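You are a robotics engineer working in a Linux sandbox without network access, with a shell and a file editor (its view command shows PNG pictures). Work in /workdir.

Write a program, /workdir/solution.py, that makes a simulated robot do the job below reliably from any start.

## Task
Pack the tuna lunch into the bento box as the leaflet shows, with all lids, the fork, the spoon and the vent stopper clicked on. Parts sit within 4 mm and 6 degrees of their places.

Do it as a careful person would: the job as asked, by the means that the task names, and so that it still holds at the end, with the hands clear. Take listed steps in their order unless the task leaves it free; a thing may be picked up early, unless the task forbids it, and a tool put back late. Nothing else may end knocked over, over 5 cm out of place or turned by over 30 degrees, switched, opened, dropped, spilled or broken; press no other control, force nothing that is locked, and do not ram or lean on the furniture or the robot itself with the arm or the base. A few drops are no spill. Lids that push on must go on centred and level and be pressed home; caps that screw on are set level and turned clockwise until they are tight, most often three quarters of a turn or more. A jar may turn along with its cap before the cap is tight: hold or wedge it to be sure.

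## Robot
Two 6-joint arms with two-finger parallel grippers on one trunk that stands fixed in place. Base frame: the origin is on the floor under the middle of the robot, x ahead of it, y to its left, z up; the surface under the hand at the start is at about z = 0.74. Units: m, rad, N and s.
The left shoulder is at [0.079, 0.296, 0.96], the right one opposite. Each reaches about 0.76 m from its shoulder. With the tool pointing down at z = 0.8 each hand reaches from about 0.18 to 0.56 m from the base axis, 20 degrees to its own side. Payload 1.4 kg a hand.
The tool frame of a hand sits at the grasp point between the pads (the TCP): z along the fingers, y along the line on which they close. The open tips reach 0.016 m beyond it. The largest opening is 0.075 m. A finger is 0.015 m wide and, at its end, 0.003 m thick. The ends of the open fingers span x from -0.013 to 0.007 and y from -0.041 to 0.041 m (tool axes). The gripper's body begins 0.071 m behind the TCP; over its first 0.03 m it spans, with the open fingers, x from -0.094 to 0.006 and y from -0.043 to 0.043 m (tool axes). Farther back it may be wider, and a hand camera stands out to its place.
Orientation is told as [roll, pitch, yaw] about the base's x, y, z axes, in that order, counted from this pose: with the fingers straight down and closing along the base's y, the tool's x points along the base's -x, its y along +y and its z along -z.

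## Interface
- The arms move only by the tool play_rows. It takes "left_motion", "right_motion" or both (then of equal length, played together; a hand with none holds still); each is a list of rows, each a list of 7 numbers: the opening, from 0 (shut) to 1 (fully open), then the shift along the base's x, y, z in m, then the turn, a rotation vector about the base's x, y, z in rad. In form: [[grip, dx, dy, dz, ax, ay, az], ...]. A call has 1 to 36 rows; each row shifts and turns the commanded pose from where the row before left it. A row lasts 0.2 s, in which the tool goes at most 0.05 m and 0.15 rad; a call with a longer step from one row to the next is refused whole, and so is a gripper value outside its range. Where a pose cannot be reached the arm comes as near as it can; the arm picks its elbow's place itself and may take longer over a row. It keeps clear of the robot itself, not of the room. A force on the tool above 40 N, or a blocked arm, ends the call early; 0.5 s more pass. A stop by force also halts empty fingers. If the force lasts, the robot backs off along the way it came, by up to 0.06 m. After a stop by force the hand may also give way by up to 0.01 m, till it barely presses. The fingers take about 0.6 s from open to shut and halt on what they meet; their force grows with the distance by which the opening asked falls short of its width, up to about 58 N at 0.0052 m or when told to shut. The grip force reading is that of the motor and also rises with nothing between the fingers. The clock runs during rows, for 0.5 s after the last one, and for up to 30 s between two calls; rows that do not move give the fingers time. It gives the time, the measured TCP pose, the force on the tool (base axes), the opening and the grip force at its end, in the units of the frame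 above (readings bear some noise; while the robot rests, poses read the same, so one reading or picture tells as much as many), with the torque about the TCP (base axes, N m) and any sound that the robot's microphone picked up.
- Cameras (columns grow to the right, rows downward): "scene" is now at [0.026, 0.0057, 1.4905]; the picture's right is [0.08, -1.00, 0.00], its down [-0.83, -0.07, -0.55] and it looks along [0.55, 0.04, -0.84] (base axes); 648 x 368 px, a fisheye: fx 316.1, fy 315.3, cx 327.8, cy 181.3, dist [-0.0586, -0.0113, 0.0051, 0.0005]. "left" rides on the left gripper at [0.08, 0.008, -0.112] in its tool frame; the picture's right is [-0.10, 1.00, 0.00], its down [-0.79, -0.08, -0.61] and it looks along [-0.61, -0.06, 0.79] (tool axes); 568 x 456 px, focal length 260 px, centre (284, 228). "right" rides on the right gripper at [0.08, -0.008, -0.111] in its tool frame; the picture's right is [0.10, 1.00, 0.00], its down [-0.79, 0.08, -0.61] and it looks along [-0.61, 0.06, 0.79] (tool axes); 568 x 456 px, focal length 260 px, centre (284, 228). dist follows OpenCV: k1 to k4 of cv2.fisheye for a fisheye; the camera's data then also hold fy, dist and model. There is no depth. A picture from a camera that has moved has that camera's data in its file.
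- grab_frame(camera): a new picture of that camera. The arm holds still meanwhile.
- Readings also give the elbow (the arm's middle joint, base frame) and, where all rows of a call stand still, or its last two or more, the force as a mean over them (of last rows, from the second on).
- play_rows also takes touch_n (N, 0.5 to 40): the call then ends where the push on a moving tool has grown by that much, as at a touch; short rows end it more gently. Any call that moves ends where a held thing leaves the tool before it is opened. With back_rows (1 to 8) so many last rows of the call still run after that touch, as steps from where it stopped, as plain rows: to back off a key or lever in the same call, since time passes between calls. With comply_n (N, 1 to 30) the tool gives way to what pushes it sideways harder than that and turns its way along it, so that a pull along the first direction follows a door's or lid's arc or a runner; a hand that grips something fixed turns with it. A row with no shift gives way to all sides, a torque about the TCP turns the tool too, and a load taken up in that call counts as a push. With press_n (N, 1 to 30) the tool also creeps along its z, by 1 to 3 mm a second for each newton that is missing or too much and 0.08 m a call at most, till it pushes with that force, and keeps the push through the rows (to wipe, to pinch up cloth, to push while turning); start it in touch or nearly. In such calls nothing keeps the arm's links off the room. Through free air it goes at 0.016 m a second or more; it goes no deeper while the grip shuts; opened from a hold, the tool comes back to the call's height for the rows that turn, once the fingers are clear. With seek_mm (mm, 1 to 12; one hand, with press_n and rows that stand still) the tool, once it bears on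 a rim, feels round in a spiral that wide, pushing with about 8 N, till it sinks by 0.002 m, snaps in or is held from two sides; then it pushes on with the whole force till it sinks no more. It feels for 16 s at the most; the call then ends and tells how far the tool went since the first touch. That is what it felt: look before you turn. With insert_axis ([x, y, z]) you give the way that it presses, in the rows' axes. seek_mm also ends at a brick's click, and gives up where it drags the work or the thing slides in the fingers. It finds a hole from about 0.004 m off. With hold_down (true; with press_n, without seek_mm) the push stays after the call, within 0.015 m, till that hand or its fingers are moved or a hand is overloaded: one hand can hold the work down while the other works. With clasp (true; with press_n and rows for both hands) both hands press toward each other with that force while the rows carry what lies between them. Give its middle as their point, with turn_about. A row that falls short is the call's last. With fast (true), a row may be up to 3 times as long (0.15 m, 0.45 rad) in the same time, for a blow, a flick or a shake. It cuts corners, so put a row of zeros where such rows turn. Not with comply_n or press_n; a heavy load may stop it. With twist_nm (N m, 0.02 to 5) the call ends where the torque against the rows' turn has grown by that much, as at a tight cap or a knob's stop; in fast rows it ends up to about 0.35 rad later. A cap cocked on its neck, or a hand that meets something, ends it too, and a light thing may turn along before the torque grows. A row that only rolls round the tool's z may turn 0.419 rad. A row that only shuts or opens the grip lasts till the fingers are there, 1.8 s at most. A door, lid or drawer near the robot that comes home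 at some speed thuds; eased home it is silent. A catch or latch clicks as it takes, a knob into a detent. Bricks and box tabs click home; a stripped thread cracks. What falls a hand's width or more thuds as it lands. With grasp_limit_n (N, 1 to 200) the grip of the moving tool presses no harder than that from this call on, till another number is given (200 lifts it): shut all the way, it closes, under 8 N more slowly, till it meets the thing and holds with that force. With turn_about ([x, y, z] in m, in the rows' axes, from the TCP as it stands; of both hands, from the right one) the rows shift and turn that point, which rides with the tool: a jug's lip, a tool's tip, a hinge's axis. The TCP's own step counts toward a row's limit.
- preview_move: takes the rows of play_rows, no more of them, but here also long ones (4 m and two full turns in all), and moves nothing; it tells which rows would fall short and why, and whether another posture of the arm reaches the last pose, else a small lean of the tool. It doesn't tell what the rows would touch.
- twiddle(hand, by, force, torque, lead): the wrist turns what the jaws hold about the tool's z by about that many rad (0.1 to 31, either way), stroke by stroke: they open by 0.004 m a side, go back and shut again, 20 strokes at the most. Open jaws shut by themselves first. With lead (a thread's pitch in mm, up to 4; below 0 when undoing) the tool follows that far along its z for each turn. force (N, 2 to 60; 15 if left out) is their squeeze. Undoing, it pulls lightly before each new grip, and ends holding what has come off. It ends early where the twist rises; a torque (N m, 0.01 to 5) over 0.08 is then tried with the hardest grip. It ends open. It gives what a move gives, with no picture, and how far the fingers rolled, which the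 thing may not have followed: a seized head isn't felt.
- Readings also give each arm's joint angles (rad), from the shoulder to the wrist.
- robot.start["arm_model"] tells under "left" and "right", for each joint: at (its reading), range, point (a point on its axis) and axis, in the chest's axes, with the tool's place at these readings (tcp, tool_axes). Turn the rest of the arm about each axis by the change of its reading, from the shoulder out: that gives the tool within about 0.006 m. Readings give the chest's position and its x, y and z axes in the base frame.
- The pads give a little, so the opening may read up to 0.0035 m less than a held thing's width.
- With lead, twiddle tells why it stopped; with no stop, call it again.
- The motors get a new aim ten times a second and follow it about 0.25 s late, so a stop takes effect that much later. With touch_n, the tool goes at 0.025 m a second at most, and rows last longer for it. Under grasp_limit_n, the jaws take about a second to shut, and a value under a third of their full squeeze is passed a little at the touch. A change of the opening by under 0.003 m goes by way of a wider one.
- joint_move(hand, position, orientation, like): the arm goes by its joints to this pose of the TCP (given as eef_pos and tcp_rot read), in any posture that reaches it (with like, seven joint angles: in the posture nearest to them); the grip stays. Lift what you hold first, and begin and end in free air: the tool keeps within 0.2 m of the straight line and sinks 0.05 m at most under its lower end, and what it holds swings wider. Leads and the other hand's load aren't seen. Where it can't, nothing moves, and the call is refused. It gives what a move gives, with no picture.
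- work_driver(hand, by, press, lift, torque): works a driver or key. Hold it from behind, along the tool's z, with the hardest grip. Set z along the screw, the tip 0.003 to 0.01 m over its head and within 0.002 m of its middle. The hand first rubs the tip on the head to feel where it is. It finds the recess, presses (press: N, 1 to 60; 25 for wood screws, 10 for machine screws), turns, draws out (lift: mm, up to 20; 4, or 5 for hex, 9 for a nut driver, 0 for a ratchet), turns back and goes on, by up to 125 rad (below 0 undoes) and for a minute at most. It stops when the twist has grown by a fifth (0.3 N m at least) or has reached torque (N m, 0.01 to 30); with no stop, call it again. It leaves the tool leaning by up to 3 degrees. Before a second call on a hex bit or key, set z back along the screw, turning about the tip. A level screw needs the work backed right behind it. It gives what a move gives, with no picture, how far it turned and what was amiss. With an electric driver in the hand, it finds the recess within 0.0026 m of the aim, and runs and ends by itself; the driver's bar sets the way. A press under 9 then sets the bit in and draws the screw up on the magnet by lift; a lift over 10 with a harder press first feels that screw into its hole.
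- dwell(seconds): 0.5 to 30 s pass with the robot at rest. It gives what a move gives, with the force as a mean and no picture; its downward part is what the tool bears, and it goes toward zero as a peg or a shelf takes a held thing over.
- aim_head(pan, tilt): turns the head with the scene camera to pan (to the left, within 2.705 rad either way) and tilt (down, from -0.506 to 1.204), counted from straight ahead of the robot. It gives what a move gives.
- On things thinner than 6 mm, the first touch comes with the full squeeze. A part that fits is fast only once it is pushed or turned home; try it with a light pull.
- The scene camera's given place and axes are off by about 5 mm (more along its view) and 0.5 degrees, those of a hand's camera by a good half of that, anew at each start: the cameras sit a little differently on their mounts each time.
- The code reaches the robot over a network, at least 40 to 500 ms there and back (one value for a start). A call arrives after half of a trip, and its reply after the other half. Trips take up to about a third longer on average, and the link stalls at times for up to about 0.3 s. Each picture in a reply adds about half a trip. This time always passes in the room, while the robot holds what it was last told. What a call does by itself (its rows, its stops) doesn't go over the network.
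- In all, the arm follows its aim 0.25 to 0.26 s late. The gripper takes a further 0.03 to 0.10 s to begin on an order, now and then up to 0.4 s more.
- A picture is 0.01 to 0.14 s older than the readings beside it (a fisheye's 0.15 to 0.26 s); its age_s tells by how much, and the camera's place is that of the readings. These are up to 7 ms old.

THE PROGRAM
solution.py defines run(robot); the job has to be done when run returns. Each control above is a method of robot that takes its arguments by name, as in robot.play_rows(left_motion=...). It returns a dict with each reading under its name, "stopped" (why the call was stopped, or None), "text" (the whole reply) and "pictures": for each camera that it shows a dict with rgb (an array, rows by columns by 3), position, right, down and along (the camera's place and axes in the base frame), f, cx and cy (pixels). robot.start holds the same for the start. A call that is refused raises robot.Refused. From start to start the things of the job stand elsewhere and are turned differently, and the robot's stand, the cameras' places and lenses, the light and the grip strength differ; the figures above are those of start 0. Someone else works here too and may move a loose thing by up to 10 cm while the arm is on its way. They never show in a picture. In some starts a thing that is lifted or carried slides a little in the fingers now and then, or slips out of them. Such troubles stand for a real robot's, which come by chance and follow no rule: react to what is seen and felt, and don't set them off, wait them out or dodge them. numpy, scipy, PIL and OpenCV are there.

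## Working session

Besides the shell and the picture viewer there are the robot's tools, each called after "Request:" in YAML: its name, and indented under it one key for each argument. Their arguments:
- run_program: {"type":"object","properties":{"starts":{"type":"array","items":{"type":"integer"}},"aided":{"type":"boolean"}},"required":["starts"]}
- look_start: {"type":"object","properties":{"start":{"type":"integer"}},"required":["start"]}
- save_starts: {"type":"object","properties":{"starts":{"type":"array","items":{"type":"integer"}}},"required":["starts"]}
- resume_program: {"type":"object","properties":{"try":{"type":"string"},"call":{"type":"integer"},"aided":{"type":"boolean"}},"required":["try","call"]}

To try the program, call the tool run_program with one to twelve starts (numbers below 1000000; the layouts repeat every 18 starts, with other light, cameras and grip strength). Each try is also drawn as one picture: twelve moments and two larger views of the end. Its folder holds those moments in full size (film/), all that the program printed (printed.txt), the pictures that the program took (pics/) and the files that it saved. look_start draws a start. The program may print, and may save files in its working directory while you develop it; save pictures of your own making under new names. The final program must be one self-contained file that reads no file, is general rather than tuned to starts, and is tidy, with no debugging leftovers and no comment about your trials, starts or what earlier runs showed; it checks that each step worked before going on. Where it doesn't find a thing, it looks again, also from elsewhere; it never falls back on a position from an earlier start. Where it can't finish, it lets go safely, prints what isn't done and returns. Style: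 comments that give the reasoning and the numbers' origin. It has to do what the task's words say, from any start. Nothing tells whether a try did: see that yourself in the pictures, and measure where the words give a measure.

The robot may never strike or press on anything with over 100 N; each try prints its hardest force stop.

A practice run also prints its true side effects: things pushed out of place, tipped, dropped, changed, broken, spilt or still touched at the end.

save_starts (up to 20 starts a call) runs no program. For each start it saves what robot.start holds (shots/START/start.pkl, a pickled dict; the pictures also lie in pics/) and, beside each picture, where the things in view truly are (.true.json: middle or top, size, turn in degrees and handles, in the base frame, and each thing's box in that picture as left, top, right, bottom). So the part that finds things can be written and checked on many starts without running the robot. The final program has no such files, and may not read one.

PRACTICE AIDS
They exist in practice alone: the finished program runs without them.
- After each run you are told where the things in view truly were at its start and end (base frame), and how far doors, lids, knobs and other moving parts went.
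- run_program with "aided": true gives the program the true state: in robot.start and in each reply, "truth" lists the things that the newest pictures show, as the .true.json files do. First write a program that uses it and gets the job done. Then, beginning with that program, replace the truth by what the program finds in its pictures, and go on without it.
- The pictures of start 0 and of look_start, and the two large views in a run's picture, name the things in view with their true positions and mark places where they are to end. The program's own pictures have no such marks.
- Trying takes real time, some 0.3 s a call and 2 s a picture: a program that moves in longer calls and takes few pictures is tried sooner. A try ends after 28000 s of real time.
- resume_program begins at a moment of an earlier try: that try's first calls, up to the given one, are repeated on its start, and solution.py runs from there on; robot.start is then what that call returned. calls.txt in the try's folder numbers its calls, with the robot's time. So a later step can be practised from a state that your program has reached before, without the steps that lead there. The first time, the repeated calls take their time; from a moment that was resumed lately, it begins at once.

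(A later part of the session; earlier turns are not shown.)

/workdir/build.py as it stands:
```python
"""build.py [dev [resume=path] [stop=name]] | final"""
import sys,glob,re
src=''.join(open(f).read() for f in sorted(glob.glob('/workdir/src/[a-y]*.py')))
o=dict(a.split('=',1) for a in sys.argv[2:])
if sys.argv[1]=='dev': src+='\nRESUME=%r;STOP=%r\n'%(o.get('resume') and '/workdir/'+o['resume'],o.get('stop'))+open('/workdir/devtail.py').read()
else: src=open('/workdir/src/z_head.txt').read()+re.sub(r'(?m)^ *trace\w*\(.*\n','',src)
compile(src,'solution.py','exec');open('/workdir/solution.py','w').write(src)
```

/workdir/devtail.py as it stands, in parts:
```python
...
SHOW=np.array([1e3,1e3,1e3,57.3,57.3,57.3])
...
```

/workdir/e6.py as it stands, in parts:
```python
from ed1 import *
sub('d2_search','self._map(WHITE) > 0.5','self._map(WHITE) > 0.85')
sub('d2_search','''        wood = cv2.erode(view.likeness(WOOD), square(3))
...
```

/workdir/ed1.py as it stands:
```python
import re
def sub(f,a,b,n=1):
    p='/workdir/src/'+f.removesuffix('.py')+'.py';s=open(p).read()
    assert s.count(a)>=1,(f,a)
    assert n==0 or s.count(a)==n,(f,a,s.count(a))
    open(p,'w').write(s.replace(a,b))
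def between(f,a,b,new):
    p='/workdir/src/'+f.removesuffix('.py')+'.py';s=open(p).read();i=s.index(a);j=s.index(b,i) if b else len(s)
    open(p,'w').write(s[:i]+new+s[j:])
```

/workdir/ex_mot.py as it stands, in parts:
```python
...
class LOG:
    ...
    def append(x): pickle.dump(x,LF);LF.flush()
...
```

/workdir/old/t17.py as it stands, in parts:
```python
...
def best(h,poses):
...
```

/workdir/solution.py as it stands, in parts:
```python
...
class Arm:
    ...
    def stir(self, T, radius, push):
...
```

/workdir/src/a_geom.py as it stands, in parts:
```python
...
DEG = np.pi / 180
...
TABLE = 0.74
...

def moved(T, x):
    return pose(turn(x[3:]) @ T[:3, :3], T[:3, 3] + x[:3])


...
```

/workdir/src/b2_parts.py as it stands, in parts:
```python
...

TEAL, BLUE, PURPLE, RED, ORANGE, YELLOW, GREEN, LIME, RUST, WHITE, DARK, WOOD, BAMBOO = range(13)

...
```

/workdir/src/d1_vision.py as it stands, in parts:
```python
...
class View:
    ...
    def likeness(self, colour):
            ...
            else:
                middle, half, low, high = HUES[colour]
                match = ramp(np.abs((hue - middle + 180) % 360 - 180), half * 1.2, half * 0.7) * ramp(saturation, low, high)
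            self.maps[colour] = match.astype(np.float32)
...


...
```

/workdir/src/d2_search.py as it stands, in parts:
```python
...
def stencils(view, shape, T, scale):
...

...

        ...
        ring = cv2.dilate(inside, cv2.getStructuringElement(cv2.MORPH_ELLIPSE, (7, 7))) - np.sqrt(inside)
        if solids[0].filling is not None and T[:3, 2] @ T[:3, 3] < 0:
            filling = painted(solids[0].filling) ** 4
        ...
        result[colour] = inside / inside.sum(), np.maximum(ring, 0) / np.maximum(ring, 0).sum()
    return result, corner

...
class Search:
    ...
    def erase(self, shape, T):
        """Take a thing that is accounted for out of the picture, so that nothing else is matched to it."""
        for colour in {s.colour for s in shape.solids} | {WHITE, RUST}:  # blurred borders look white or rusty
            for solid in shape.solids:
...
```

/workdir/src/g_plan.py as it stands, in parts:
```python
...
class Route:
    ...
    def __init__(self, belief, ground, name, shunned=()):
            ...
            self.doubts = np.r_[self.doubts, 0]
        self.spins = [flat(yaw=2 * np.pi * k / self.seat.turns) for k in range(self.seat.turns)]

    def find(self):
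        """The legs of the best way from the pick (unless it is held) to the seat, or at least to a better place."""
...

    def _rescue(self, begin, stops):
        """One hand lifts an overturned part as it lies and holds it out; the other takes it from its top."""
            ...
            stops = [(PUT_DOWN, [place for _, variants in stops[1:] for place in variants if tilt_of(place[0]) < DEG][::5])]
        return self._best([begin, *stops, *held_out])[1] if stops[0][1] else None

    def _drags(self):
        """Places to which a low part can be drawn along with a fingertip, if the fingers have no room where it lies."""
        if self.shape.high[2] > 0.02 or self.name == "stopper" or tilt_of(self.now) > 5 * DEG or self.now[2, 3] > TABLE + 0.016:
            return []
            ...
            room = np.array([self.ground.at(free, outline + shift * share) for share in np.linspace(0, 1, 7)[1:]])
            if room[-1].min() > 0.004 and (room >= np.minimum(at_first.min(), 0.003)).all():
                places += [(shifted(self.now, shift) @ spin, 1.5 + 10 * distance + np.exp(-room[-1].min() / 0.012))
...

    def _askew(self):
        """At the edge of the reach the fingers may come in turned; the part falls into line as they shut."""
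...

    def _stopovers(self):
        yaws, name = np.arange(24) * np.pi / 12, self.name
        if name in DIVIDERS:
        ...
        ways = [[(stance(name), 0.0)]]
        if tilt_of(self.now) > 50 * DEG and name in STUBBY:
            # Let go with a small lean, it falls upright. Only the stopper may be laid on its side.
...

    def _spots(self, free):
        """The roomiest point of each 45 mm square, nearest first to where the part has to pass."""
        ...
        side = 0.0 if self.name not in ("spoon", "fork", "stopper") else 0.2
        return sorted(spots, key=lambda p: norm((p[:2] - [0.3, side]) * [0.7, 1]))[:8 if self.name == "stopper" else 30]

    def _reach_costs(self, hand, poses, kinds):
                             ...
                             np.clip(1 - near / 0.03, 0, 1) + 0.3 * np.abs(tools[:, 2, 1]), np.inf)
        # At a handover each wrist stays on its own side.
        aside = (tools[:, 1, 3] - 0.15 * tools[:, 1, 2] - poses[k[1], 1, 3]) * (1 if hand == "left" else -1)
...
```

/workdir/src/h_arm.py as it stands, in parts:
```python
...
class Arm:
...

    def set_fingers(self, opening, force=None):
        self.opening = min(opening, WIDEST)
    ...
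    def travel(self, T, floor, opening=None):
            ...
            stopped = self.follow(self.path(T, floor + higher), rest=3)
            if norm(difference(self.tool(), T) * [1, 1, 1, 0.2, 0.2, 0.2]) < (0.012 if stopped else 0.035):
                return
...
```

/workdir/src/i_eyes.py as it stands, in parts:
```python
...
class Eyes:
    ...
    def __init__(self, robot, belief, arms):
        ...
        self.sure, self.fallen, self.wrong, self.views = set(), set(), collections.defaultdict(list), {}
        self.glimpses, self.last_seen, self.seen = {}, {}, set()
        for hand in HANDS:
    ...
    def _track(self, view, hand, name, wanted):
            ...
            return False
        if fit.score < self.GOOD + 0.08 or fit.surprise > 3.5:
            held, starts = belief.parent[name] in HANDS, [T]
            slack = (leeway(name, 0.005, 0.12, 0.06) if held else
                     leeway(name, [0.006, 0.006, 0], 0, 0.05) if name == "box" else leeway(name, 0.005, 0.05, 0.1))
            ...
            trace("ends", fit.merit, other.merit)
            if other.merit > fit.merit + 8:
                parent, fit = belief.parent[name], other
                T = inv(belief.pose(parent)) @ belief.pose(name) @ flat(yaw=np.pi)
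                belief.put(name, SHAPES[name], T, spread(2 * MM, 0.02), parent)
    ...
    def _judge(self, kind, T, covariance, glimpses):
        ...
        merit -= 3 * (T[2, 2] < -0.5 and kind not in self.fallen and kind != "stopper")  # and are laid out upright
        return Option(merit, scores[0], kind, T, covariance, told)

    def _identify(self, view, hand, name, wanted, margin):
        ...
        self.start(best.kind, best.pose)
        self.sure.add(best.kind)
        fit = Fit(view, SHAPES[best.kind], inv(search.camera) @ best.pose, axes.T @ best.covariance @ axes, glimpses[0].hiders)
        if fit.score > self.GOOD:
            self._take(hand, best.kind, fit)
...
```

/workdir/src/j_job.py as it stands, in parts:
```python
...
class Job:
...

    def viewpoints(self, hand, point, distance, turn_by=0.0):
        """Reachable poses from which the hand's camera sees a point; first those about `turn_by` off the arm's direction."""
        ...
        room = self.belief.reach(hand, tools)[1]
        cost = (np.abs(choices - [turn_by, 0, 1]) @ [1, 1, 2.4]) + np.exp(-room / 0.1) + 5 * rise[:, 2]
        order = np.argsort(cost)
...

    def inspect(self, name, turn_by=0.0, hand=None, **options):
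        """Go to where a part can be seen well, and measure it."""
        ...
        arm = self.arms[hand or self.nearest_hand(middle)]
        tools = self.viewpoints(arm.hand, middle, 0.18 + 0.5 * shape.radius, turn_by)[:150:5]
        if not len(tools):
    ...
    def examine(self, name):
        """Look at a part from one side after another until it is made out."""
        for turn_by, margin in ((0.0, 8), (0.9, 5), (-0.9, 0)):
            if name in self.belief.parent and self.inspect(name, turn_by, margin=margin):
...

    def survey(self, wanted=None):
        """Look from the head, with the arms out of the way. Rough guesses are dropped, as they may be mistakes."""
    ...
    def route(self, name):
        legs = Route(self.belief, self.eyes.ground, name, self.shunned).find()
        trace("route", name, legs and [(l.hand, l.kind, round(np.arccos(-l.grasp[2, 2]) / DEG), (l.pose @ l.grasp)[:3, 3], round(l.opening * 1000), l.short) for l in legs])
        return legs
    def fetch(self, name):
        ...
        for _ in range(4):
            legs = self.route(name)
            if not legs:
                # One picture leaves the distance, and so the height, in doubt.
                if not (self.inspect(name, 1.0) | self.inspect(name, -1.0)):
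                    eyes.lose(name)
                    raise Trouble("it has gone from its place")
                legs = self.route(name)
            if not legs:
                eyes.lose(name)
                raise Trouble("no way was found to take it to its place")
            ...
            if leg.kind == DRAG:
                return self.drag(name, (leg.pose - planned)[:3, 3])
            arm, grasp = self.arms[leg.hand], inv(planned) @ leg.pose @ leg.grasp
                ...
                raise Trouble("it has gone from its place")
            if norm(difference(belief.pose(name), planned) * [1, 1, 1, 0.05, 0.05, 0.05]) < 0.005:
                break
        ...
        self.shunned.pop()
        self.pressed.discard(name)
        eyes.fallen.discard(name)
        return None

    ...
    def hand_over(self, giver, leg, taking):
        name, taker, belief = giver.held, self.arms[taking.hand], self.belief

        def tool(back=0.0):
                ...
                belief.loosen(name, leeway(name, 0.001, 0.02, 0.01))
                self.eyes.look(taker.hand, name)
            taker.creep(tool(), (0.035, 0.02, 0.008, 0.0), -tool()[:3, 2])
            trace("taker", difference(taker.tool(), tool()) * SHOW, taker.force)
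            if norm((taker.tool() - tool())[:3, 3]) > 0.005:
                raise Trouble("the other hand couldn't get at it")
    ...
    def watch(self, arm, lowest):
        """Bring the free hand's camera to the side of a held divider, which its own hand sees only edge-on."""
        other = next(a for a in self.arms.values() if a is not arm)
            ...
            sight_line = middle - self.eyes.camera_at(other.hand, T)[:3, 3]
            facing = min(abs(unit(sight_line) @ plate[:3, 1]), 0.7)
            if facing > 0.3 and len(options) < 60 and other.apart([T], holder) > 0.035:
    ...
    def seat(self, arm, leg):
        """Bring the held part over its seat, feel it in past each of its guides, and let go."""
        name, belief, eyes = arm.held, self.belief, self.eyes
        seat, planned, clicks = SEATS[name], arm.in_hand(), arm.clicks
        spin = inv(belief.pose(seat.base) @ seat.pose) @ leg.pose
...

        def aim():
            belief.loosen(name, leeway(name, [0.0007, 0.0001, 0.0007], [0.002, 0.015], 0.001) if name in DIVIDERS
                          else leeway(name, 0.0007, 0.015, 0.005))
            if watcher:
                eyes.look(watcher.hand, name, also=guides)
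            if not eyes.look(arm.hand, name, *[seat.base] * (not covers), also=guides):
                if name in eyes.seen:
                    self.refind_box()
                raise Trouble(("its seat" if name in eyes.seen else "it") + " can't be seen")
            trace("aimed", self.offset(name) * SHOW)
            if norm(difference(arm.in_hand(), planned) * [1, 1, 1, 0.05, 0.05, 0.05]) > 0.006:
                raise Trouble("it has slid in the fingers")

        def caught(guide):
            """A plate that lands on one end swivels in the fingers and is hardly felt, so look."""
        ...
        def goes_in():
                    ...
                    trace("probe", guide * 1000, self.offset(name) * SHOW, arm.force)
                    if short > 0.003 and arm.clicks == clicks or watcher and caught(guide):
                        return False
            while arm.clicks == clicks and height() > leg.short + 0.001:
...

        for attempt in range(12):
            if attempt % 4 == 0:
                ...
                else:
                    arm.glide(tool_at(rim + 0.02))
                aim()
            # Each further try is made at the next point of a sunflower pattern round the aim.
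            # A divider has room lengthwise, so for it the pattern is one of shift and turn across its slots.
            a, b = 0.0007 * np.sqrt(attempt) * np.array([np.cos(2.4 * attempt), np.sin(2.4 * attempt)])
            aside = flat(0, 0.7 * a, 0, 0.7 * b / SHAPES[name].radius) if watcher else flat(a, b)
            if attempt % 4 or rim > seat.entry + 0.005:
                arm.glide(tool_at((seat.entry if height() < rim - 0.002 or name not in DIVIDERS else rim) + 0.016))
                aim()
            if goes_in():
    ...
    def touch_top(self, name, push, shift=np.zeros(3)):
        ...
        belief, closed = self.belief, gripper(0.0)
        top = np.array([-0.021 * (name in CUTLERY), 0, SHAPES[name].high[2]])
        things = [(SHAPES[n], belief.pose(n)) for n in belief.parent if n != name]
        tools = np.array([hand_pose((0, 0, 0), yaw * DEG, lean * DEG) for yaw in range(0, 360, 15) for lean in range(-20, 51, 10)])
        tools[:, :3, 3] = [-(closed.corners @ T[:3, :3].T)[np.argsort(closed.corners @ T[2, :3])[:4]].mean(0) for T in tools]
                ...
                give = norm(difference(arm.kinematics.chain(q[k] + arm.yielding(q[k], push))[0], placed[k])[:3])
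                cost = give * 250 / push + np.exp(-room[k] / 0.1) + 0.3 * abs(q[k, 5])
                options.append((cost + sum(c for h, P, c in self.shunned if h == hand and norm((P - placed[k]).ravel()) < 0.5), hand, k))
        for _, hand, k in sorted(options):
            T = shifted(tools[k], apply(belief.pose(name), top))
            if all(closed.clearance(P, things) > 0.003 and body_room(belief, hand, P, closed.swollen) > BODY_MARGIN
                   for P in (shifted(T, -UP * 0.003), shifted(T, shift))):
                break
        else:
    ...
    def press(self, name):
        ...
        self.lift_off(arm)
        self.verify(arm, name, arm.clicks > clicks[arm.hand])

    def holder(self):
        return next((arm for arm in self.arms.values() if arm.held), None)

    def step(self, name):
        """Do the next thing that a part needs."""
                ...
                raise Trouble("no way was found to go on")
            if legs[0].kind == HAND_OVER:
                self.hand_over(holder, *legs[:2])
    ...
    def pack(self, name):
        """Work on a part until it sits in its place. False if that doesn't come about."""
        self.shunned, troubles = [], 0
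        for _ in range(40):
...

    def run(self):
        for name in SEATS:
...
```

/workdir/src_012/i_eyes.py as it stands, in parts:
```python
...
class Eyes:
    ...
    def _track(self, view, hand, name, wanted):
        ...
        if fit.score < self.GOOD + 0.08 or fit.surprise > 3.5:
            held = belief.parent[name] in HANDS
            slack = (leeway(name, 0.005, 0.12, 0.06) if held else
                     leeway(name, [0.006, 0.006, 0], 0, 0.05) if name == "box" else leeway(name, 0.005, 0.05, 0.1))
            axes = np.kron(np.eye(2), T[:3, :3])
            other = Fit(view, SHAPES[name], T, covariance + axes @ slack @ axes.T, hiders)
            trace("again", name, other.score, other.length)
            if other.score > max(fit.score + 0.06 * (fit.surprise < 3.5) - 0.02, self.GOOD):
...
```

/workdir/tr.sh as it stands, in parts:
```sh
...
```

View /workdir/v/a.png

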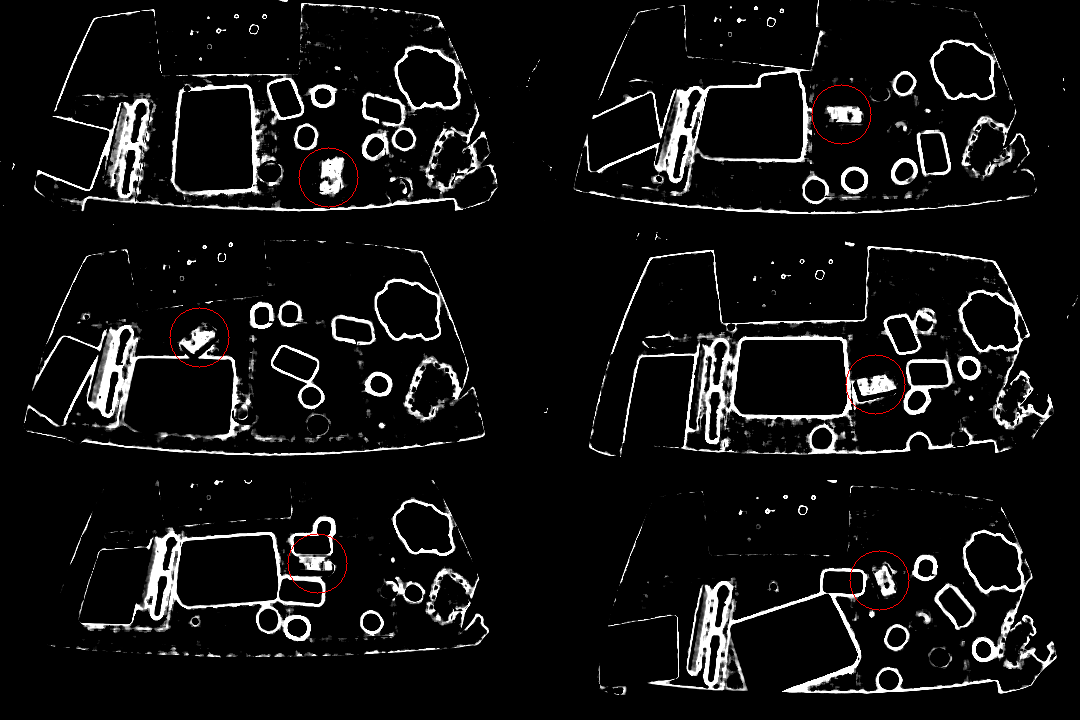

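```bash
cd /workdir && export OMP_NUM_THREADS=1 OPENBLAS_NUM_THREADS=1 && cat > e7.py <<'EOF'
from ed1 import *
sub('b2_parts','WHITE, DARK, WOOD, BAMBOO = range(13)','WHITE, DARK, WOOD, BAMBOO, TUNA = range(14)')
sub('d1_vision','''            else:
                middle, half, low, high''','''            elif colour == TUNA:
                # Beige like the wood, but mottled: its hue scatters by 1.5 degrees or more, the wood's by 0.5.
                mottle = cv2.medianBlur(np.abs(hue - cv2.blur(np.clip(hue, 10, 80), (7, 7))), 5)
                match = ramp(np.abs(hue - 40), 28, 18) * ramp(np.abs(saturation - 0.35), 0.17, 0.1) * ramp(mottle, 0.8, 1.5)
            else:
                middle, half, low, high''')
between('d2_search','        if solids[0].filling is not None and T','    return result, corner','''        ring = np.maximum(ring, 0) / np.maximum(ring, 0).sum()
        if solids[0].filling is not None and unit(T[:3, 3]) @ T[:3, 2] < -0.1:
            filling = painted(solids[0].filling) ** 4
            inside *= 1 - 0.9 * filling
            if colour == WHITE:  # from straight above, a thin rim is all that shows of the tub itself
                result[TUNA] = filling / max(filling.sum(), 1), ring
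        result[colour] = inside / inside.sum(), ring
''')
sub('d2_search','{WHITE, RUST}:  # blurred borders look white or rusty','{WHITE, RUST, TUNA}:  # blurred borders look like these')
EOF
python e7.py && python t82.py | grep -v '\[\]'; python t80.py | awk '{printf "%s ",$3}'
```

```text
013_start24 6 4.4 [('celery pot', array([ 556., -356.])), ('onion pot', array([ 338., -230.]))]
013_start28 10 4.3 [('celery pot', array([ 230., -160.])), ('celery pot lid', array([ 226., -453.]))]
013_start32 14 4.4 [('mayonnaise pot', array([298.,  -7.])), ('celery pot', array([ 363., -286.])), ('onion pot', array([ 396., -100.])), ('mayonnaise pot lid', array([ 237., -332.]))]
014_start50 14 4.5 [('mayonnaise pot', array([282.,   5.])), ('mayonnaise pot lid', array([ 227., -318.]))]
014_start52 16 4.2 [('short divider', array([508., 646.]))]
0.62 0.64 0.60 0.66 0.61 0.66 0.61 0.62 0.62 0.62 0.60 0.58 0.65 0.51 0.57 0.58 0.60 0.51 0.50 0.54 0.60 0.65 0.56 0.69 0.60 0.51 0.60 0.59 0.60 0.62 0.64 0.63 
```

```bash
cd /workdir && for d in runs/014_*; do grep -B8 "has slid" $d/trace.txt | grep -E "track|again|aimed|slid" | grep -v "track box" | awk -v d=${d: -2} '{a[NR]=$0} /slid/{print d": "a[NR-3]" | "a[NR-2]" | "a[NR-1]}' | sed -E 's/ +/ /g' | cut -c1-200; done; cat t77.py
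```

```text
42: 234 track celery pot 0.311 0.348 0.426 | 234 again celery pot 0.442 0.357 False | 234 aimed [ 0.5 -3.6 25. -4.7 -5.8 -0.2]
45: 155 track ice pack 0.047 0.343 0.349 | 155 again ice pack 0.752 0.303 False | 155 aimed [-2.5 -1.2 25.4 -0.3 1.1 0.7]
51: 440 track crackers 0.353 0.302 1.715 | 440 again crackers 0.562 0.293 True | 440 aimed [-7.3 -3.1 84.1 0.7 14.7 -0.6]
53: 257 track mayonnaise pot 0.270 0.331 0.476 | 257 again mayonnaise pot 0.663 0.311 False | 257 aimed [-0. -3.7 82.3 -0.5 -0.1 0. ]
53: 392 track onion pot lid 0.371 0.212 1.371 | 392 again onion pot lid 0.667 0.207 False | 392 aimed [ 0.7 0.3 50.7 -1.6 -8.4 -0.1]
55: 457 track crackers 0.210 0.147 0.290 | 457 again crackers 0.519 0.115 True | 457 aimed [ 1.2 -3.1 9.8 -1. -9.8 -0.1]
55: 459 track crackers 0.235 0.246 0.304 | 459 again crackers 0.475 0.273 True | 459 aimed [ 9.7 -3.5 84.3 -0.2 -14.5 -4.3]
"""t77.py RUN name from to: truth of the part relative to its base at each picture, beside the belief"""
from dev import *
d=glob.glob('runs/'+sys.argv[1]+'*')[0];name=sys.argv[2];a,b=map(int,sys.argv[3:5]);S=SEATS[name];tr={}
for n,k,r in records(d):
    if n=='look':
        if a<=k['call']<=b and name in k['W']:
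            W=k['W'];o=difference(inv(W[S.base]@S.pose)@W[name],np.eye(4))[:3]*1000;s=''
            if name in tr and S.base in tr:
                t,u=tr[name],tr[S.base];P=flat(*u['centre'],0);R=(k['camera']@W[S.base]@S.pose)[:3,:3]
                mid=apply(S.pose,SHAPES[name].middle)-SHAPES[S.base].middle;Rb=flat(yaw=yaw_of(k['camera']@W[S.base]))[:3,:3]
                s='truth %s tilt %s dyaw %d'%(np.round(R.T@(np.array(t['centre'])-u['centre']-Rb@mid)*1000,1),t['tilt'],(t['yaw']-u['yaw']+45)%90-45)
            print(k['call'],k['pic'],k['hand'][0],'belief',np.round(o,1),s,'' if set(k['wanted'])<=k['seen'] else 'MISS')
        continue
    if n=='move': continue
    for t in r.get('truth') or []: tr[NAME.get(t['name'],t['name'])]=t
```

```bash
cd /workdir && export OMP_NUM_THREADS=1 OPENBLAS_NUM_THREADS=1 && python t77.py 014_start51 crackers 432 470 | head -12; W=150 ./tr.sh 014_start51 428 462 | head -24; cat looks.py | head -30
```

```text
433 118 r belief [-555.8   39.     1.8] truth [-549.3   35.     2.6] tilt 17 dyaw 19 
440 119 r belief [-7.3 -3.1 84.1] truth [-0.5 -2.3 83.1] tilt 15 dyaw -1 
442 120 r belief [ 1.9 -0.2 76. ] truth [ 2.4  0.7 76.1] tilt 1 dyaw 0 
444 121 r belief [ 1.2 -1.9 22.6] truth [ 2.4 -0.5 22.1] tilt 1 dyaw 0 
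454 122 r belief [-1.9  1.4 20.4] truth [-2.7  2.5 20.1] tilt 1 dyaw 0 
463 123 r belief [-1.9  0.7 19.7] truth [-0.8  1.7 19.1] tilt 1 dyaw 0 
470 124 r belief [ 1.  -2.5 24.6] truth [ 2.3 -1.2 25.1] tilt 0 dyaw -1 
0 ===== long divider sim 0 real 0 cpu 1
431 seated onion pot lid True True True [-0.1 0 -0 0 -0 0]
431 truth onion pot lid [78 -49 42] yaw -93 {'tilt': 0, [0.777, 0.787]} box (0.382 0.042 0.771) 90.000
431 ===== crackers sim 856 real 804 cpu 104
431 route crackers ((right 0 20 [297 -430 784] 68 0) (right 1 20 [348 118 783] 55 0))
437 at grasp [-1 0.4 0.3 0 -0.1 -0.1]
438 gap crackers 0.050 <[8.9 0.8 38.4] [179.9 -20 179.9]>
438 route crackers ((right 1 20 [348 117 783] 55 0))
439 watcher None
440 aimed [-7.3 -3.1 84.1 0.7 14.7 -0.6]
440 TROUBLE crackers it has slid in the fingers
440 route crackers ((right 1 35 [349 112 779] 55 0))
441 watcher None
442 aimed [1.9 -0.2 76 0.4 0.4 0.4]
444 aimed [1.2 -1.9 22.6 -0.4 0.7 0.1]
447 creep [-0.3 0 10.5 0.2 -0 -0.1]
450 probe 9 [1.1 -0.1 7 -0.1 -0.3 -0.1] [-0.2 -2.1 5.5]
452 down -1 [1.2 -0.2 6.7 -0.1 -0.3 -0.1] [-2.1 -3.4 5.9]
454 aimed [-1.9 1.4 20.4 0.6 0.5 0.3]
458 creep [-0.2 0.8 12.1 -0.1 0.1 0]
460 probe 9 [-0.2 0.3 7 0.3 -0.2 -0.1] [0.2 -0.6 4.6]
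461 down -1 [-0.3 0.2 6.7 0.3 -0.1 -0.2] [-1.6 -2.8 5.1]
"""looks.py run pic... : overlay of believed poses"""
from dev import *
d=glob.glob('runs/'+sys.argv[1]+'*')[0];want=[int(a) for a in sys.argv[2:] if a.isdigit()];ims=[];raw='raw' in sys.argv;sc=2 if 'big' in sys.argv else 1
for n,k,r in records(d):
    if n=='grab_frame': pic=r['pictures'][k['camera']]
    if n=='look' and k['pic'] in want:
        v=View(pic,k['tint']);it=[(SHAPES[m],T) for m,T in k['W'].items() if m in k['wanted']];ot=[(SHAPES[m],T) for m,T in k['W'].items() if m not in k['wanted']]+[(finger_shape(round(k['gap']*1000)),k['tool'])]
        ims.append(label(draw(v,[] if raw else it,ot,sc,(0,0,568,320)),'%d %s'%(k['pic'],k['wanted'])))
show(ims,cols=min(len(ims),3 if sc==1 else 1 if len(ims)<3 else 2))
```

```bash
cd /workdir && export OMP_NUM_THREADS=1 OPENBLAS_NUM_THREADS=1 && W=150 ./tr.sh 014_start51 463 640 | grep -v "aimed\|creep" | head -48; python looks.py 014_start51 119 121 123
```

```text
0 ===== long divider sim 0 real 0 cpu 1
468 probe 9 [0.5 -0.3 8.2 0.2 -0.1 0.1] [-0.9 -3.7 4.3]
478 probe 9 [5.8 -1.2 8.7 -0.8 -1.2 0.3] [-1.3 -1.6 2.2]
479 watcher None
490 probe 9 [4.4 -4 9.6 -0.9 -1.3 0] [-0.5 -1.3 2.6]
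496 probe 9 [1.1 -0.9 10 -0 0.1 0] [-0.1 -1.6 4.5]
503 probe 9 [-1.2 1 7.9 0.1 -0.1 -0.3] [-0.2 -2 4.5]
510 probe 9 [0.1 -1.2 9.8 0 -0.2 -0.1] [-0.9 -1.7 4.6]
511 watcher None
520 probe 9 [2.1 0.6 10.3 0 -0.1 -0.1] [-0.1 -2.4 4.6]
527 probe 9 [-1.2 0.1 7.7 -0 -0.1 -0.1] [-2.6 -2.5 4.4]
533 probe 9 [4.8 -4.2 10.8 -0.5 -0.6 0.2] [-1.5 -2.3 2.3]
540 probe 9 [6.5 -0.4 10.7 -0.5 -1.1 0.3] [-0.4 0.1 2.6]
541 TROUBLE crackers it won't go in
541 route crackers ((right 1 34 [349 117 781] 55 0))
542 watcher None
551 probe 9 [2.7 -1.6 8.1 -0.3 -0.9 -0.3] [-1 -2.6 4.9]
560 probe 9 [0.1 1.3 8.3 -0.1 -0.2 0] [1.2 -2.4 4.2]
566 probe 9 [-0.2 -0.8 8.7 0.1 0.1 -0.2] [-0.3 -2.1 4.6]
575 probe 9 [6.5 -2 9.6 -0.8 -1.2 0] [-0.4 -0.3 2]
576 watcher None
584 probe 9 [-1.9 0.4 0.4 0.1 -0 0] [-100 -500 900]
588 seated crackers False True True [-0.8 -1.1 1.5 -0 0.2 0.5]
588 truth crackers [78.4 36.4 26] yaw -89 {'tilt': 0, [0.744, 0.788]} box (0.385 0.048 0.771) 89.000
588 ===== lid sim 1086 real 993 cpu 112
591 route lid ((left 0 20 [332 405 790] 32 0) (left 1 20 [386 51 833] 19 0))
597 at grasp [-0.9 0.8 1.1 -0 -0 -0]
598 gap lid 0.014 <[-10.7 -0.8 38.8] [-180 20 180]>
598 route lid ((left 1 20 [386 51 834] 19 0))
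601 watcher None
606 probe 7.500 [-0.5 -1.3 3.7 -0.6 0.2 -0] [0.6 0.1 -0.7]
609 down -1 [-1 -1.5 0.9 -0.4 0.3 0] [1 0.1 3.9]
610 pushed 6 0 [1.1 -0 -0.3 0.1 -0.5 0.1] [0.3 0.6 5.1]
611 pushed 10 0 [0.8 0.6 -0.7 0.3 -0.6 0.1] [0.4 -0.5 9.2]
613 reply left heard: snap
615 seated lid True True True [-0 -0 0.1 -0 0 0]
615 truth lid [-1 -0 73] yaw 0 {'tilt': 0, [0.795, 0.83]} box (0.385 0.048 0.771) 89.000
615 ===== spoon sim 1139 real 1031 cpu 115
615 cost 3.106
615 route spoon ((left 0 30 [411 238 771] 30 0) (left 2 30 [242 135 757] 30 0) (left 2 0 [240 129 758] 30 0) (left 1 0 [332 27 827] 17 0))
622 at grasp [-0.2 -0.4 0.9 -0 0 0]
623 gap spoon 0.011 <[-14.9 0.4 28.7] [-180 -30 -180]>
623 cost 2.615
623 route spoon ((left 2 30 [408 333 767] 30 0) (left 2 0 [410 327 768] 30 0) (left 1 0 [332 27 827] 17 0))
630 route spoon ((left 0 0 [412 327 768] 30 0) (left 1 0 [332 27 825] 17 0))
638 at grasp [-0.1 0.4 1 -0 -0 -0.1]
639 gap spoon 0.011 <[21.4 -0 17] [-180 -0 -0.1]>
639 route spoon ((left 1 0 [332 27 826] 17 0))
```

View /workdir/v/a.png

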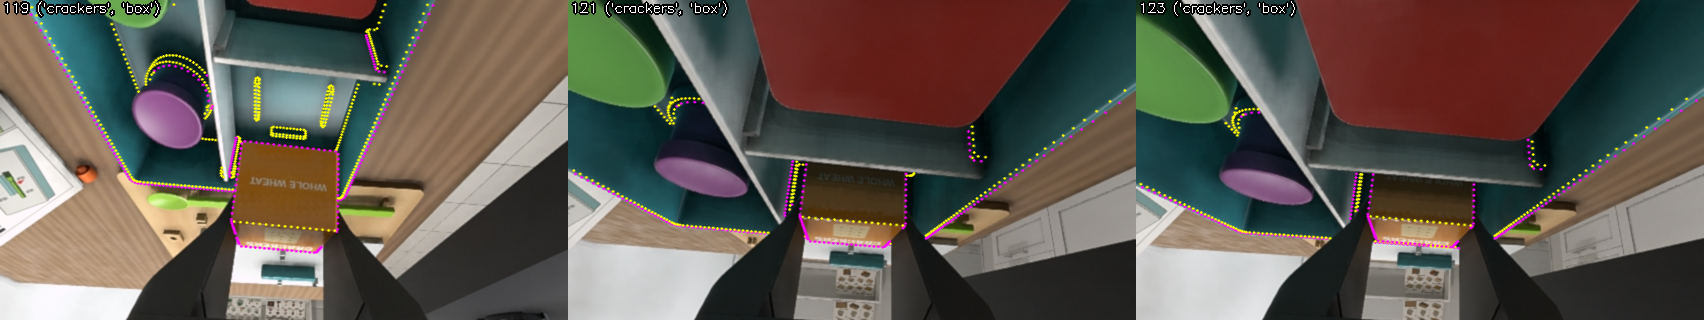

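```bash
cd /workdir && export OMP_NUM_THREADS=1 OPENBLAS_NUM_THREADS=1 && cat > e8.py <<'EOF'
from ed1 import *
# ---- planner
between('g_plan','    def find(self):','    def _rescue','''        goal = belief.pose(self.seat.base) @ self.seat.pose
        self.begin, self.end = [(kind, [(T @ spin, 0.0) for spin in self.spins]) for kind, T in ((FROM, self.now), (SEAT, goal))]

    def direct(self):
        """The legs of a way with one grasp, if it is so good that no stopover could better it."""
        cost, legs = self._best([self.begin, self.end])
        return legs if cost < self.STOPOVER + 0.6 else None

    def find(self):
        """The legs of the best way from the pick (unless it is held) to the seat, or at least to a better place."""
        stops = [self.end, *self._stopovers(tilt_of(self.now) > 50 * DEG and self.name in STUBBY)]
        cost, legs = self._best([self.begin, *stops])
        if self.holder:
            legs = legs or self.down()
        elif legs is None:
            cost, legs = self._best([(FROM, self._askew()), *stops])
        if cost > 4 * self.STOPOVER and not self.holder and (places := self._drags()):
            cost, legs = min((cost, legs), self._best([(DRAG, places), *stops]), key=lambda found: found[0])
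        trace("cost", cost)
        if legs is None and self.name not in ("lid", "stopper") and (self.holder or tilt_of(self.now) > 50 * DEG):
            legs = self._rescue(stops)
        return legs

    def down(self):
        """The best leg by which the part in hand can be put down anywhere, in a list; or None."""
        places = [place for kind, variants in self._stopovers(True) for place in variants if kind == PUT_DOWN]
        return self._best([(FROM, [(self.now, 0.0)]), (PUT_DOWN, places)])[1] if places else None

''')
sub('g_plan','''for k in range(self.seat.turns)]

        goal =''','''for k in range(self.seat.turns)]
        goal =''')
sub('g_plan','def _rescue(self, begin, stops):','def _rescue(self, stops):')
sub('g_plan','self._best([begin, *stops, *held_out])','self._best([self.begin, *stops, *held_out])')
sub('g_plan','''or tilt_of(self.now) > 5 * DEG or self.now[2, 3] > TABLE + 0.016:''','''or tilt_of(self.now) > 25 * DEG or self.now[2, 3] > TABLE + 0.02:''')
between('g_plan','''            if room[-1].min() > 0.004 and (room''','    def _askew','''            T = flat(*(self.now[:2, 3] + shift[:2]), self.ground.height(self.now[:3, 3] + shift), yaw_of(self.now))
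            if room[-1].min() > 0.004 and (room >= np.minimum(at_first.min(), 0.003)).all() and T[2, 3] < self.now[2, 3] + 0.008:
                places += [(T @ spin, 1.5 + 10 * distance + np.exp(-room[-1].min() / 0.012)) for spin in self.spins]
        return places

''')
sub('g_plan','''    def _stopovers(self):
''','''    def _stopovers(self, leaning):
        """Where the part can be left between two grasps. With `leaning` it may be let go before it is quite level."""
''')
between('g_plan','        if tilt_of(self.now) > 50 * DEG and name in STUBBY:','    def _spots','''        if leaning:  # by about half the angle at which it would topple
            lean = (12 if name == "stopper" else 25 if self.shape.high[2] > 0.02 else 40) * DEG
            ways[0] += [(stance(name, s * lean * k / 2), 0.3 * k) for s in (-1, 1) for k in (1, 2)]
            if name == "stopper":  # it alone may also be laid on its side
                ways += [[(stance(name, np.pi / 2 + a * DEG), abs(a) / 20) for a in (-10, 0, 10)]] * 24
        free, stops = self.ground.free_spots(self.things), []
        outline = self.shape.solids[0].edges[::3, :3] if len(self.shape.solids) == 1 else self.shape.corners
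        outline, spots = np.vstack([outline * share for share in (1, 0.7, 0.35)]), self._spots(free)
        for k, way in enumerate(ways):
            for yaw in yaws[:24 // self.seat.turns] if k == 0 else yaws[k - 1:k]:
                rooms = self.ground.at(free, spots[:, None] + apply(flat(yaw=yaw), outline)).min(1)
                for i in np.flatnonzero(rooms > 0.005)[:8 if name == "stopper" else 24]:
                    stops.append((PUT_DOWN, [(flat(*spots[i], yaw) @ spin @ lie, cost + 0.5 * np.exp(-rooms[i] / 0.012))
                                             for spin in (self.spins[:1] if k else self.spins) for lie, cost in way]))
        return stops

''')
sub('g_plan','''        return sorted(spots, key=lambda p: norm((p[:2] - [0.3, side]) * [0.7, 1]))[:8 if self.name == "stopper" else 30]''',
'''        return np.reshape(sorted(spots, key=lambda p: norm((p[:2] - [0.3, side]) * [0.7, 1])), (-1, 3))''')
sub('g_plan','''        # At a handover each wrist''','''        # A hand that leans far ahead sees its seat edge-on, and its wrist gives way sideways at a touch.
        costs[k] += (kinds[k[1]] == SEAT) * (2.4 if self.seat.clicks else 1.2) * ramp(-tools[:, 2, 0], 0.35, 0.87)
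        # At a handover each wrist''')
# ---- arm
sub('h_arm','''    def set_fingers(self''','''    def stir(self, T, radius):
        """Go once round T in a level circle, with so light a push that nothing is dragged along."""
        angles = np.arange(13) * np.pi / 6
        self.follow([shifted(T, radius * np.array([np.cos(a), np.sin(a), 0])) for a in angles], free=False, push=2, rest=0)

    def set_fingers(self''')
# ---- eyes
sub('i_eyes','self.glimpses, self.last_seen, self.seen = {}, {}, set()','self.glimpses, self.last_seen, self.seen, self.unclicked, self.ribs = {}, {}, set(), set(), 0.0')
sub('i_eyes','''        if fit.score < self.GOOD + 0.08 or fit.surprise > 3.5:
            held, starts = belief.parent[name] in HANDS, [T]
''','''        held = belief.parent[name] in HANDS
        # Half hidden in the box's shade, a held part would be fitted to the wrong edges.
        half_hidden = held and name not in DIVIDERS and apply(belief.pose(name), SHAPES[name].corners)[:, 2].min() < TABLE + 0.05
        if (fit.score < self.GOOD + 0.08 or fit.surprise > 3.5) and not half_hidden:
            starts = [T]
''')
sub('i_eyes','''            if other.merit > fit.merit + 8:
                parent, fit = belief.parent[name], other
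''','''            self.ribs = min(self.ribs + fit.merit - other.merit, 40)  # the evidence of all views so far
            if self.ribs < -8:
                parent, fit, self.ribs = belief.parent[name], other, -self.ribs
''')
sub('i_eyes','''        self.sure.add(best.kind)
''','''        self.sure.add(best.kind)
        self.ribs = 0.0 if best.kind == "long divider" else self.ribs
''')
sub('i_eyes','''        return Option(merit, scores[0]''','''        merit += 15 * (T[2, 2] < -0.5 and kind in self.unclicked)  # what wouldn't click in its seat may be upside down
        if abs(T[2, 2]) < 0.65 and kind not in self.fallen and kind not in STUBBY:
            merit, scores = 0.0, [0.0]  # a flat thing doesn't stand on edge
        return Option(merit, scores[0]''')
# ---- job
sub('j_job','def viewpoints(self, hand, point, distance, turn_by=0.0):','def viewpoints(self, hand, point, distance, turn_by=0.0, lean_by=0.0):')
sub('j_job','[turn_by, 0, 1]','[turn_by, lean_by, 1]')
sub('j_job','def inspect(self, name, turn_by=0.0, hand=None, **options):','def inspect(self, name, turn_by=0.0, hand=None, lean_by=0.0, **options):')
sub('j_job','0.18 + 0.5 * shape.radius, turn_by)','0.18 + 0.5 * shape.radius, turn_by, lean_by)')
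between('j_job','        for turn_by, margin in ((0.0, 8)','    def survey','''        views = [(0.0, 0.0, 8), (0.9, 0.0, 5), (-0.9, 0.0, 0)]
        if name == "stopper":  # only from low down does its stem show, and with it which way up it is
            views = [(0.0, 0.0, np.inf), (0.5, 0.9, 10), (-0.9, 0.9, 0), (0.0, 0.0, 0)]
        return any(name in self.belief.parent and self.inspect(name, turn_by, lean_by=lean_by, margin=margin)
                   for turn_by, lean_by, margin in views)

''')
between('j_job','''        legs = Route(self.belief, self.eyes.ground, name, self.shunned).find()''','''        trace("route"''','''        legs = Route(self.belief, self.eyes.ground, name, self.shunned).direct()
        if not legs and self.surveyed != len(self.done) and name not in (*DIVIDERS, "lid"):
            self.survey()  # for a stopover the map of the bare places has to be fresh
        legs = legs or Route(self.belief, self.eyes.ground, name, self.shunned).find()
''')
sub('j_job','''        self.pressed.discard(name)
        eyes.fallen.discard(name)
''','''        for names in (self.pressed, eyes.fallen, eyes.unclicked):
            names.discard(name)
''')
sub('j_job','''        name, taker, belief = giver.held, self.arms[taking.hand], self.belief
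''','''        name, taker, belief, planned = giver.held, self.arms[taking.hand], self.belief, giver.in_hand()
''')
sub('j_job','''                self.eyes.look(taker.hand, name)
''','''                self.eyes.look(taker.hand, name)
                if separation(giver.in_hand(), planned) > 0.012:
                    raise Trouble("it has slid in the fingers")
''')
sub('j_job','norm(difference(belief.pose(name), planned) * [1, 1, 1, 0.05, 0.05, 0.05]) < 0.005','separation(belief.pose(name), planned) < 0.005')
sub('a_geom','def moved(T, x):','''def separation(A, B, lever=0.05):
    """How far apart two poses are, with the turn counted at the end of a lever."""
    return norm(difference(A, B) * [1, 1, 1, lever, lever, lever])


def moved(T, x):''')
sub('h_arm','norm(difference(self.tool(), T) * [1, 1, 1, 0.2, 0.2, 0.2])','separation(self.tool(), T, 0.2)')
sub('j_job','''"""Bring the free hand's camera to the side of a held divider, which its own hand sees only edge-on."""''',
'''"""Bring the free hand's camera to the side of the held part; its own hand sees a divider only edge-on."""''')
sub('j_job','facing = min(abs(unit(sight_line) @ plate[:3, 1]), 0.7)','facing = min(abs(unit(sight_line) @ plate[:3, 1]), 0.7) if arm.held in DIVIDERS else 1')
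between('j_job','        def aim():','        def caught','''        def aim(low=False):
            belief.loosen(name, leeway(name, [0.0007, 0.0001, 0.0007], [0.002, 0.015], 0.001) if name in DIVIDERS
                          else leeway(name, 0.0007, 0.015, 0.005))
            if watcher:
                eyes.look(watcher.hand, name, also=guides)
            seen = {name} if low and name not in DIVIDERS else set()  # down in the box it may be hidden
            for hand in [watcher.hand] * bool(watcher and name not in DIVIDERS) + [arm.hand]:
                if hand == arm.hand:
                    eyes.look(hand, name, *[seat.base] * (not covers), also=guides)
                seen |= eyes.seen
            if name not in seen:
                raise Trouble("it can't be seen")
            if not covers and seat.base not in seen:
                self.refind_box()
                raise Trouble("its seat can't be seen")
            trace("aimed", self.offset(name) * SHOW)
            if separation(arm.in_hand(), planned) > 0.006:
                raise Trouble("it has slid in the fingers")

''')
sub('j_job','''            if watcher:
                eyes.look(watcher.hand, name, also=guides)
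            seen = {name} if low and name not in DIVIDERS else set()  # down in the box it may be hidden
            for hand in [watcher.hand] * bool(watcher and name not in DIVIDERS) + [arm.hand]:
                if hand == arm.hand:
                    eyes.look(hand, name, *[seat.base] * (not covers), also=guides)
                seen |= eyes.seen
''','''            seen = {name} if low else set()  # down in the box it may be hidden
            for viewer in [watcher, arm] if watcher else [arm]:
                eyes.look(viewer.hand, name, *[seat.base] * (not covers), also=guides)
                seen |= eyes.seen
''')
sub('j_job','''                    if short > 0.003 and arm.clicks == clicks or watcher and caught(guide):
''','''                    for radius in () if name in DIVIDERS else (0.0015, 0.003):
                        if short > 0.0022 and arm.clicks == clicks:
                            arm.stir(tool_at(guide - 0.002), radius)
                            short = arm.feel(tool_at(guide - 0.005), near=0.002)
                            trace("stirred", radius * 1000, self.offset(name) * SHOW, arm.force)
                    if short > 0.003 and arm.clicks == clicks or watcher and name in DIVIDERS and caught(guide):
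''')
between('j_job','        for attempt in range(12):','            # Each further try','''        # The other hand's camera helps where the own one sees things edge-on, and wherever two tries have failed.
        edge_on = name in DIVIDERS or (leg.pose @ leg.grasp)[2, 0] < -0.55
        for attempt in range(10):
            if afresh := attempt in (0, 2, 6):
                belief.loosen("box", leeway("box", [0.0007, 0.0007, 0], 0, 0.003))
                if covers and not self.sight(arm, tool_at(rim + 0.026), seat.base, (attempt + 2) // 4):
                    self.refind_box()
                    raise Trouble("what it goes on can't be seen")
                if watcher is None or covers:
                    self.go(arm, tool_at(rim + 0.02))
                    watcher = self.watch(arm, tool_at(0)) if edge_on or attempt else None
                    trace("watcher", watcher and watcher.tool())
                else:
                    arm.glide(tool_at(rim + 0.02))
                aim()
''')
sub('j_job','0.7 * b / SHAPES[name].radius) if watcher else','0.7 * b / SHAPES[name].radius) if name in DIVIDERS else')
sub('j_job','''            if attempt % 4 or rim > seat.entry + 0.005:''','''            if not afresh or rim > seat.entry + 0.005:''')
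sub('j_job''','''else rim) + 0.016))
                aim()''','''else rim) + 0.016))
                aim(low=True)''')
sub('j_job','''            arm.glide(tool_at(rim + 0.02))
            raise Trouble("it won't go in")''','''            arm.glide(tool_at(rim + 0.02))
            self.shunned.append((arm.hand, leg.pose @ leg.grasp, 3.0))
            raise Trouble("it won't go in")''')
sub('j_job','''        name, belief, eyes = arm.held, self.belief, self.eyes
        seat, planned''','''        name, belief, eyes = arm.held, self.belief, self.eyes
        seat, planned''')
# touch_top
sub('j_job','''top = np.array([-0.021 * (name in CUTLERY), 0, SHAPES[name].high[2]])''','''top = np.array([-0.021 * (name in CUTLERY), 0, SHAPES[name].high[2]]) + 0.008 * unit(shift) @ belief.pose(name)[:3, :3] * [1, 1, 0]''')
sub('j_job','for lean in range(-20, 51, 10)])','for lean in range(-40, 51, 10)])')
sub('j_job','''                cost = give * 250 / push + np.exp(-room[k] / 0.1) + 0.3 * abs(q[k, 5])
''','''                cost = give * 250 / push + np.exp(-room[k] / 0.1) + 0.3 * abs(q[k, 5]) + 5 * max(placed[k, 2, 0] - 0.35, 0)
''')
sub('j_job','''            if all(closed.clearance(P, things) > 0.003 and body_room(belief, hand, P, closed.swollen) > BODY_MARGIN
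                   for P in (shifted(T, -UP * 0.003), shifted(T, shift))):
''','''            corners = apply(T, closed.corners[closed.corners[:, 2] < 0.01])
            if (corners[:, 2] - self.eyes.ground.height(corners)).min() > 0.006 and all(
                    closed.clearance(P, things) > 0.003 and body_room(belief, hand, P, closed.swollen) > BODY_MARGIN
                    for P in (shifted(T, -UP * 0.003), shifted(T, shift))):
''')
sub('j_job','return self.drag(name, (leg.pose - planned)[:3, 3])','return self.drag(name, (leg.pose - planned)[:3, 3] * [1, 1, 0])')
sub('j_job','''        self.verify(arm, name, arm.clicks > clicks[arm.hand])
''','''        self.verify(arm, name, arm.clicks > clicks[arm.hand])
        if name not in self.clicked and name not in ("lid", *CUTLERY):
            self.eyes.sure.discard(name)
            self.eyes.fallen.add(name)
            self.eyes.unclicked.add(name)
''')
between('j_job','''            legs = self.route(name)
            if not legs:
                raise Trouble("no way was found to go on")''','''            if legs[0].kind == HAND_OVER''','''            legs = self.route(name)
            if not legs:  # how it lies in the fingers may have been misjudged
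                self.park(holder)
                self.belief.loosen(name, leeway(name, 0.004, 0.1, 0.03))
                self.eyes.look(holder.hand, name)
                legs = self.route(name)
            if not legs:
                raise Trouble("no way was found to go on")
''')
between('j_job','        self.shunned, troubles = [], 0','    def run(self)','''        self.shunned, troubles, in_this_hold = [], 0, 0
        for _ in range(50):
            holder = self.holder()
            if name in self.clicked or not SEATS[name].clicks and not holder and self.in_seat(name):
                self.belief.attach(name, SEATS[name].base)
                return True
            if troubles > 14 or max(arm.clock for arm in self.arms.values()) > self.PATIENCE:
                break
            in_this_hold *= bool(holder)
            try:
                if in_this_hold > 3 and name not in DIVIDERS:
                    self.give_up(holder)
                else:
                    self.step(name)
            except (Trouble, self.robot.Refused, np.linalg.LinAlgError) as trouble:
                print(f"{name}: {trouble}")
                trace("TROUBLE", name, str(trouble))
                troubles, in_this_hold = troubles + 1, in_this_hold + 1
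                if isinstance(trouble, Slipped):
                    self.note_slip(trouble.arm)
        return False

    def give_up(self, arm):
        """Set down what a hand holds: on a free spot, or else gently on whatever is below it."""
        name, legs = arm.held, Route(self.belief, self.eyes.ground, arm.held).down()
        if legs:
            self.put_down(arm, legs[0])
        else:
            if arm.parked:
                self.go(arm, hand_pose((0.38, np.sign(arm.kinematics.foot[1]) * 0.3, 0.95)))
            for _ in range(25):
                if arm.feel(shifted(arm.tool(), -UP * 0.01)) > 0.004:
                    break
            self.let_go(arm, arm.gap + 0.01)
        self.eyes.sure.discard(name)
        self.eyes.fallen.add(name)

''')
EOF
python e8.py && python build.py dev && cat t34.py && python t75.py "16:tub lid" "15:mayonnaise pot lid" "14:spoon" "1:crackers"; W=200 ./tr.sh 014_start51 0 999 | grep -n "mayonnaise pot lid" | head -5
```

```text
from dev import *
import json
ST={0:(.54,.62),1:(.31,.29),4:(.585,.435),5:(.55,.43),12:(.64,.62),13:(.55,.39),16:(.52,.30),17:(.25,.40)}
for st in map(int,sys.argv[1:]):
    s=pickle.load(open(f'shots/{st}/start.pkl','rb'));B=Belief(s);T={}
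    for c in('scene','left','right'): T.update(truths(json.load(open(f'shots/{st}/pics/000_{c}.true.json'))['things']))
    for n,t in T.items():
        P=tpose(t)
        if t['tilt']>45: P=flat(*t['centre'][:2],.74,1)@stance(n,np.pi/2)
        B.put(n,SHAPES[n],P,spread(.001,.01))
    if st in ST: B.put('stopper',SHAPES['stopper'],flat(*ST[st],.74)@stance('stopper',np.pi*(st==5)),spread(.001,.01))
    G=Ground();G.bare[:]=(G.points[...,0]>max(.19,T['long divider']['centre'][0]-.2))&(G.points[...,0]<.58)&(G.points[...,1]<T['long divider']['centre'][1]-.08);line=[];t0=time.time()
    for n in SEATS:
        if n in B.parent:
            R=Route(B,G,n);L=R.find();sn=n[:3]+('L' if n.endswith(' lid') else '')
            if L is None: line.append(sn+' NONE')
            elif R.cost>1.0: line.append('%s %.1f '%(sn,R.cost)+'>'.join('%s%.0f'%(l.hand[0].upper() if l.kind!=HAND_OVER else l.hand[0],np.arccos(-l.grasp[2,2])/DEG*-np.sign(l.grasp[2,0])) for l in L[::2]))
        B.put(n,SHAPES[n],SEATS[n].pose,spread(.001,.01),SEATS[n].base)
    print(st,'%.0fs'%(time.time()-t0),' | '.join(line))
tub lid <[ 406. -267.  748.] [ 0.  0. 72.]> seat <[410. 273. 785.] [  0.   0. -92.]> 0.0 {('r', 0, True): 1, ('l', 2, True): 6, ('l', 1, True): 10, ('r', 2, True): 4}
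   right 0 <[ 406. -267.  766.] [ 0.  0. 72.]> 75
   right 2 <[ 286. -143.  758.] [  0.   0. -60.]> 75
   left 2 <[ 285. -141.  759.] [ -0. -10. -60.]> 75
   left 1 <[410. 275. 803.] [  0. -10. -92.]> 64
mayonnaise pot lid <[ 196. -392.  749.] [ 0.  0. 14.]> seat <[431. -35. 777.] [ 0.  0. 90.]> 0.0 {('r', 0, False): 110, ('r', 1, False): 72, ('r', 2, True): 13, ('r', 0, True): 4, ('r', 2, False): 11, ('r', 1, True): 26, ('l', 1, False): 12, ('l', 2, True): 5, ('l', 1, True): 23, ('l', 2, False): 5}
   right 0 <[ 201. -390.  768.] [-0. 30. 24.]> 54
   right 2 <[ 283. -145.  759.] [  0.  30. -60.]> 64
   right 2 <[ 280. -140.  758.] [  0.   0. -45.]> 64
   right 1 <[431. -35. 795.] [ 0.  0. -0.]> 50
spoon <[421. 374. 758.] [0. 0. 0.]> seat <[372.  86. 810.] [   0.    0. -176.]> 0.0 {('l', 2, True): 602, ('l', 1, True): 16, ('l', 0, True): 12, ('r', 2, True): 129, ('r', 1, True): 5, ('l', 2, False): 56}
   left 0 <[400. 374. 774.] [0. 0. 0.]> 30
   left 2 <[307. -61. 756.] [ 0.  0. 30.]> 30
   left 2 <[307. -61. 758.] [   0.    0. -150.]> 30
   left 1 <[393.  88. 827.] [0. 0. 4.]> 17
crackers <[ 341. -333.  745.] [0. 0. 8.]> seat <[531. 101. 744.] [  0.   0. -98.]> 0.0 {('r', 1, True): 1, ('r', 0, True): 2, ('r', 1, False): 1, ('r', 2, True): 1, ('l', 2, True): 1, ('l', 1, True): 1}
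   right 0 <[ 341. -333.  783.] [0. 0. 8.]> 68
   right 2 <[370. -50. 778.] [  0.   0. -45.]> 68
   left 2 <[370. -50. 778.] [ 0.  0. 45.]> 68
   left 1 <[531. 101. 782.] [ 0.  0. 82.]> 55
142:275 ===== mayonnaise pot lid sim 522 real 501 cpu 42
144:275 route mayonnaise pot lid None
146:280 route mayonnaise pot lid None
147:280 TROUBLE mayonnaise pot lid no way was found to take it to its place
149:284 route mayonnaise pot lid None
```

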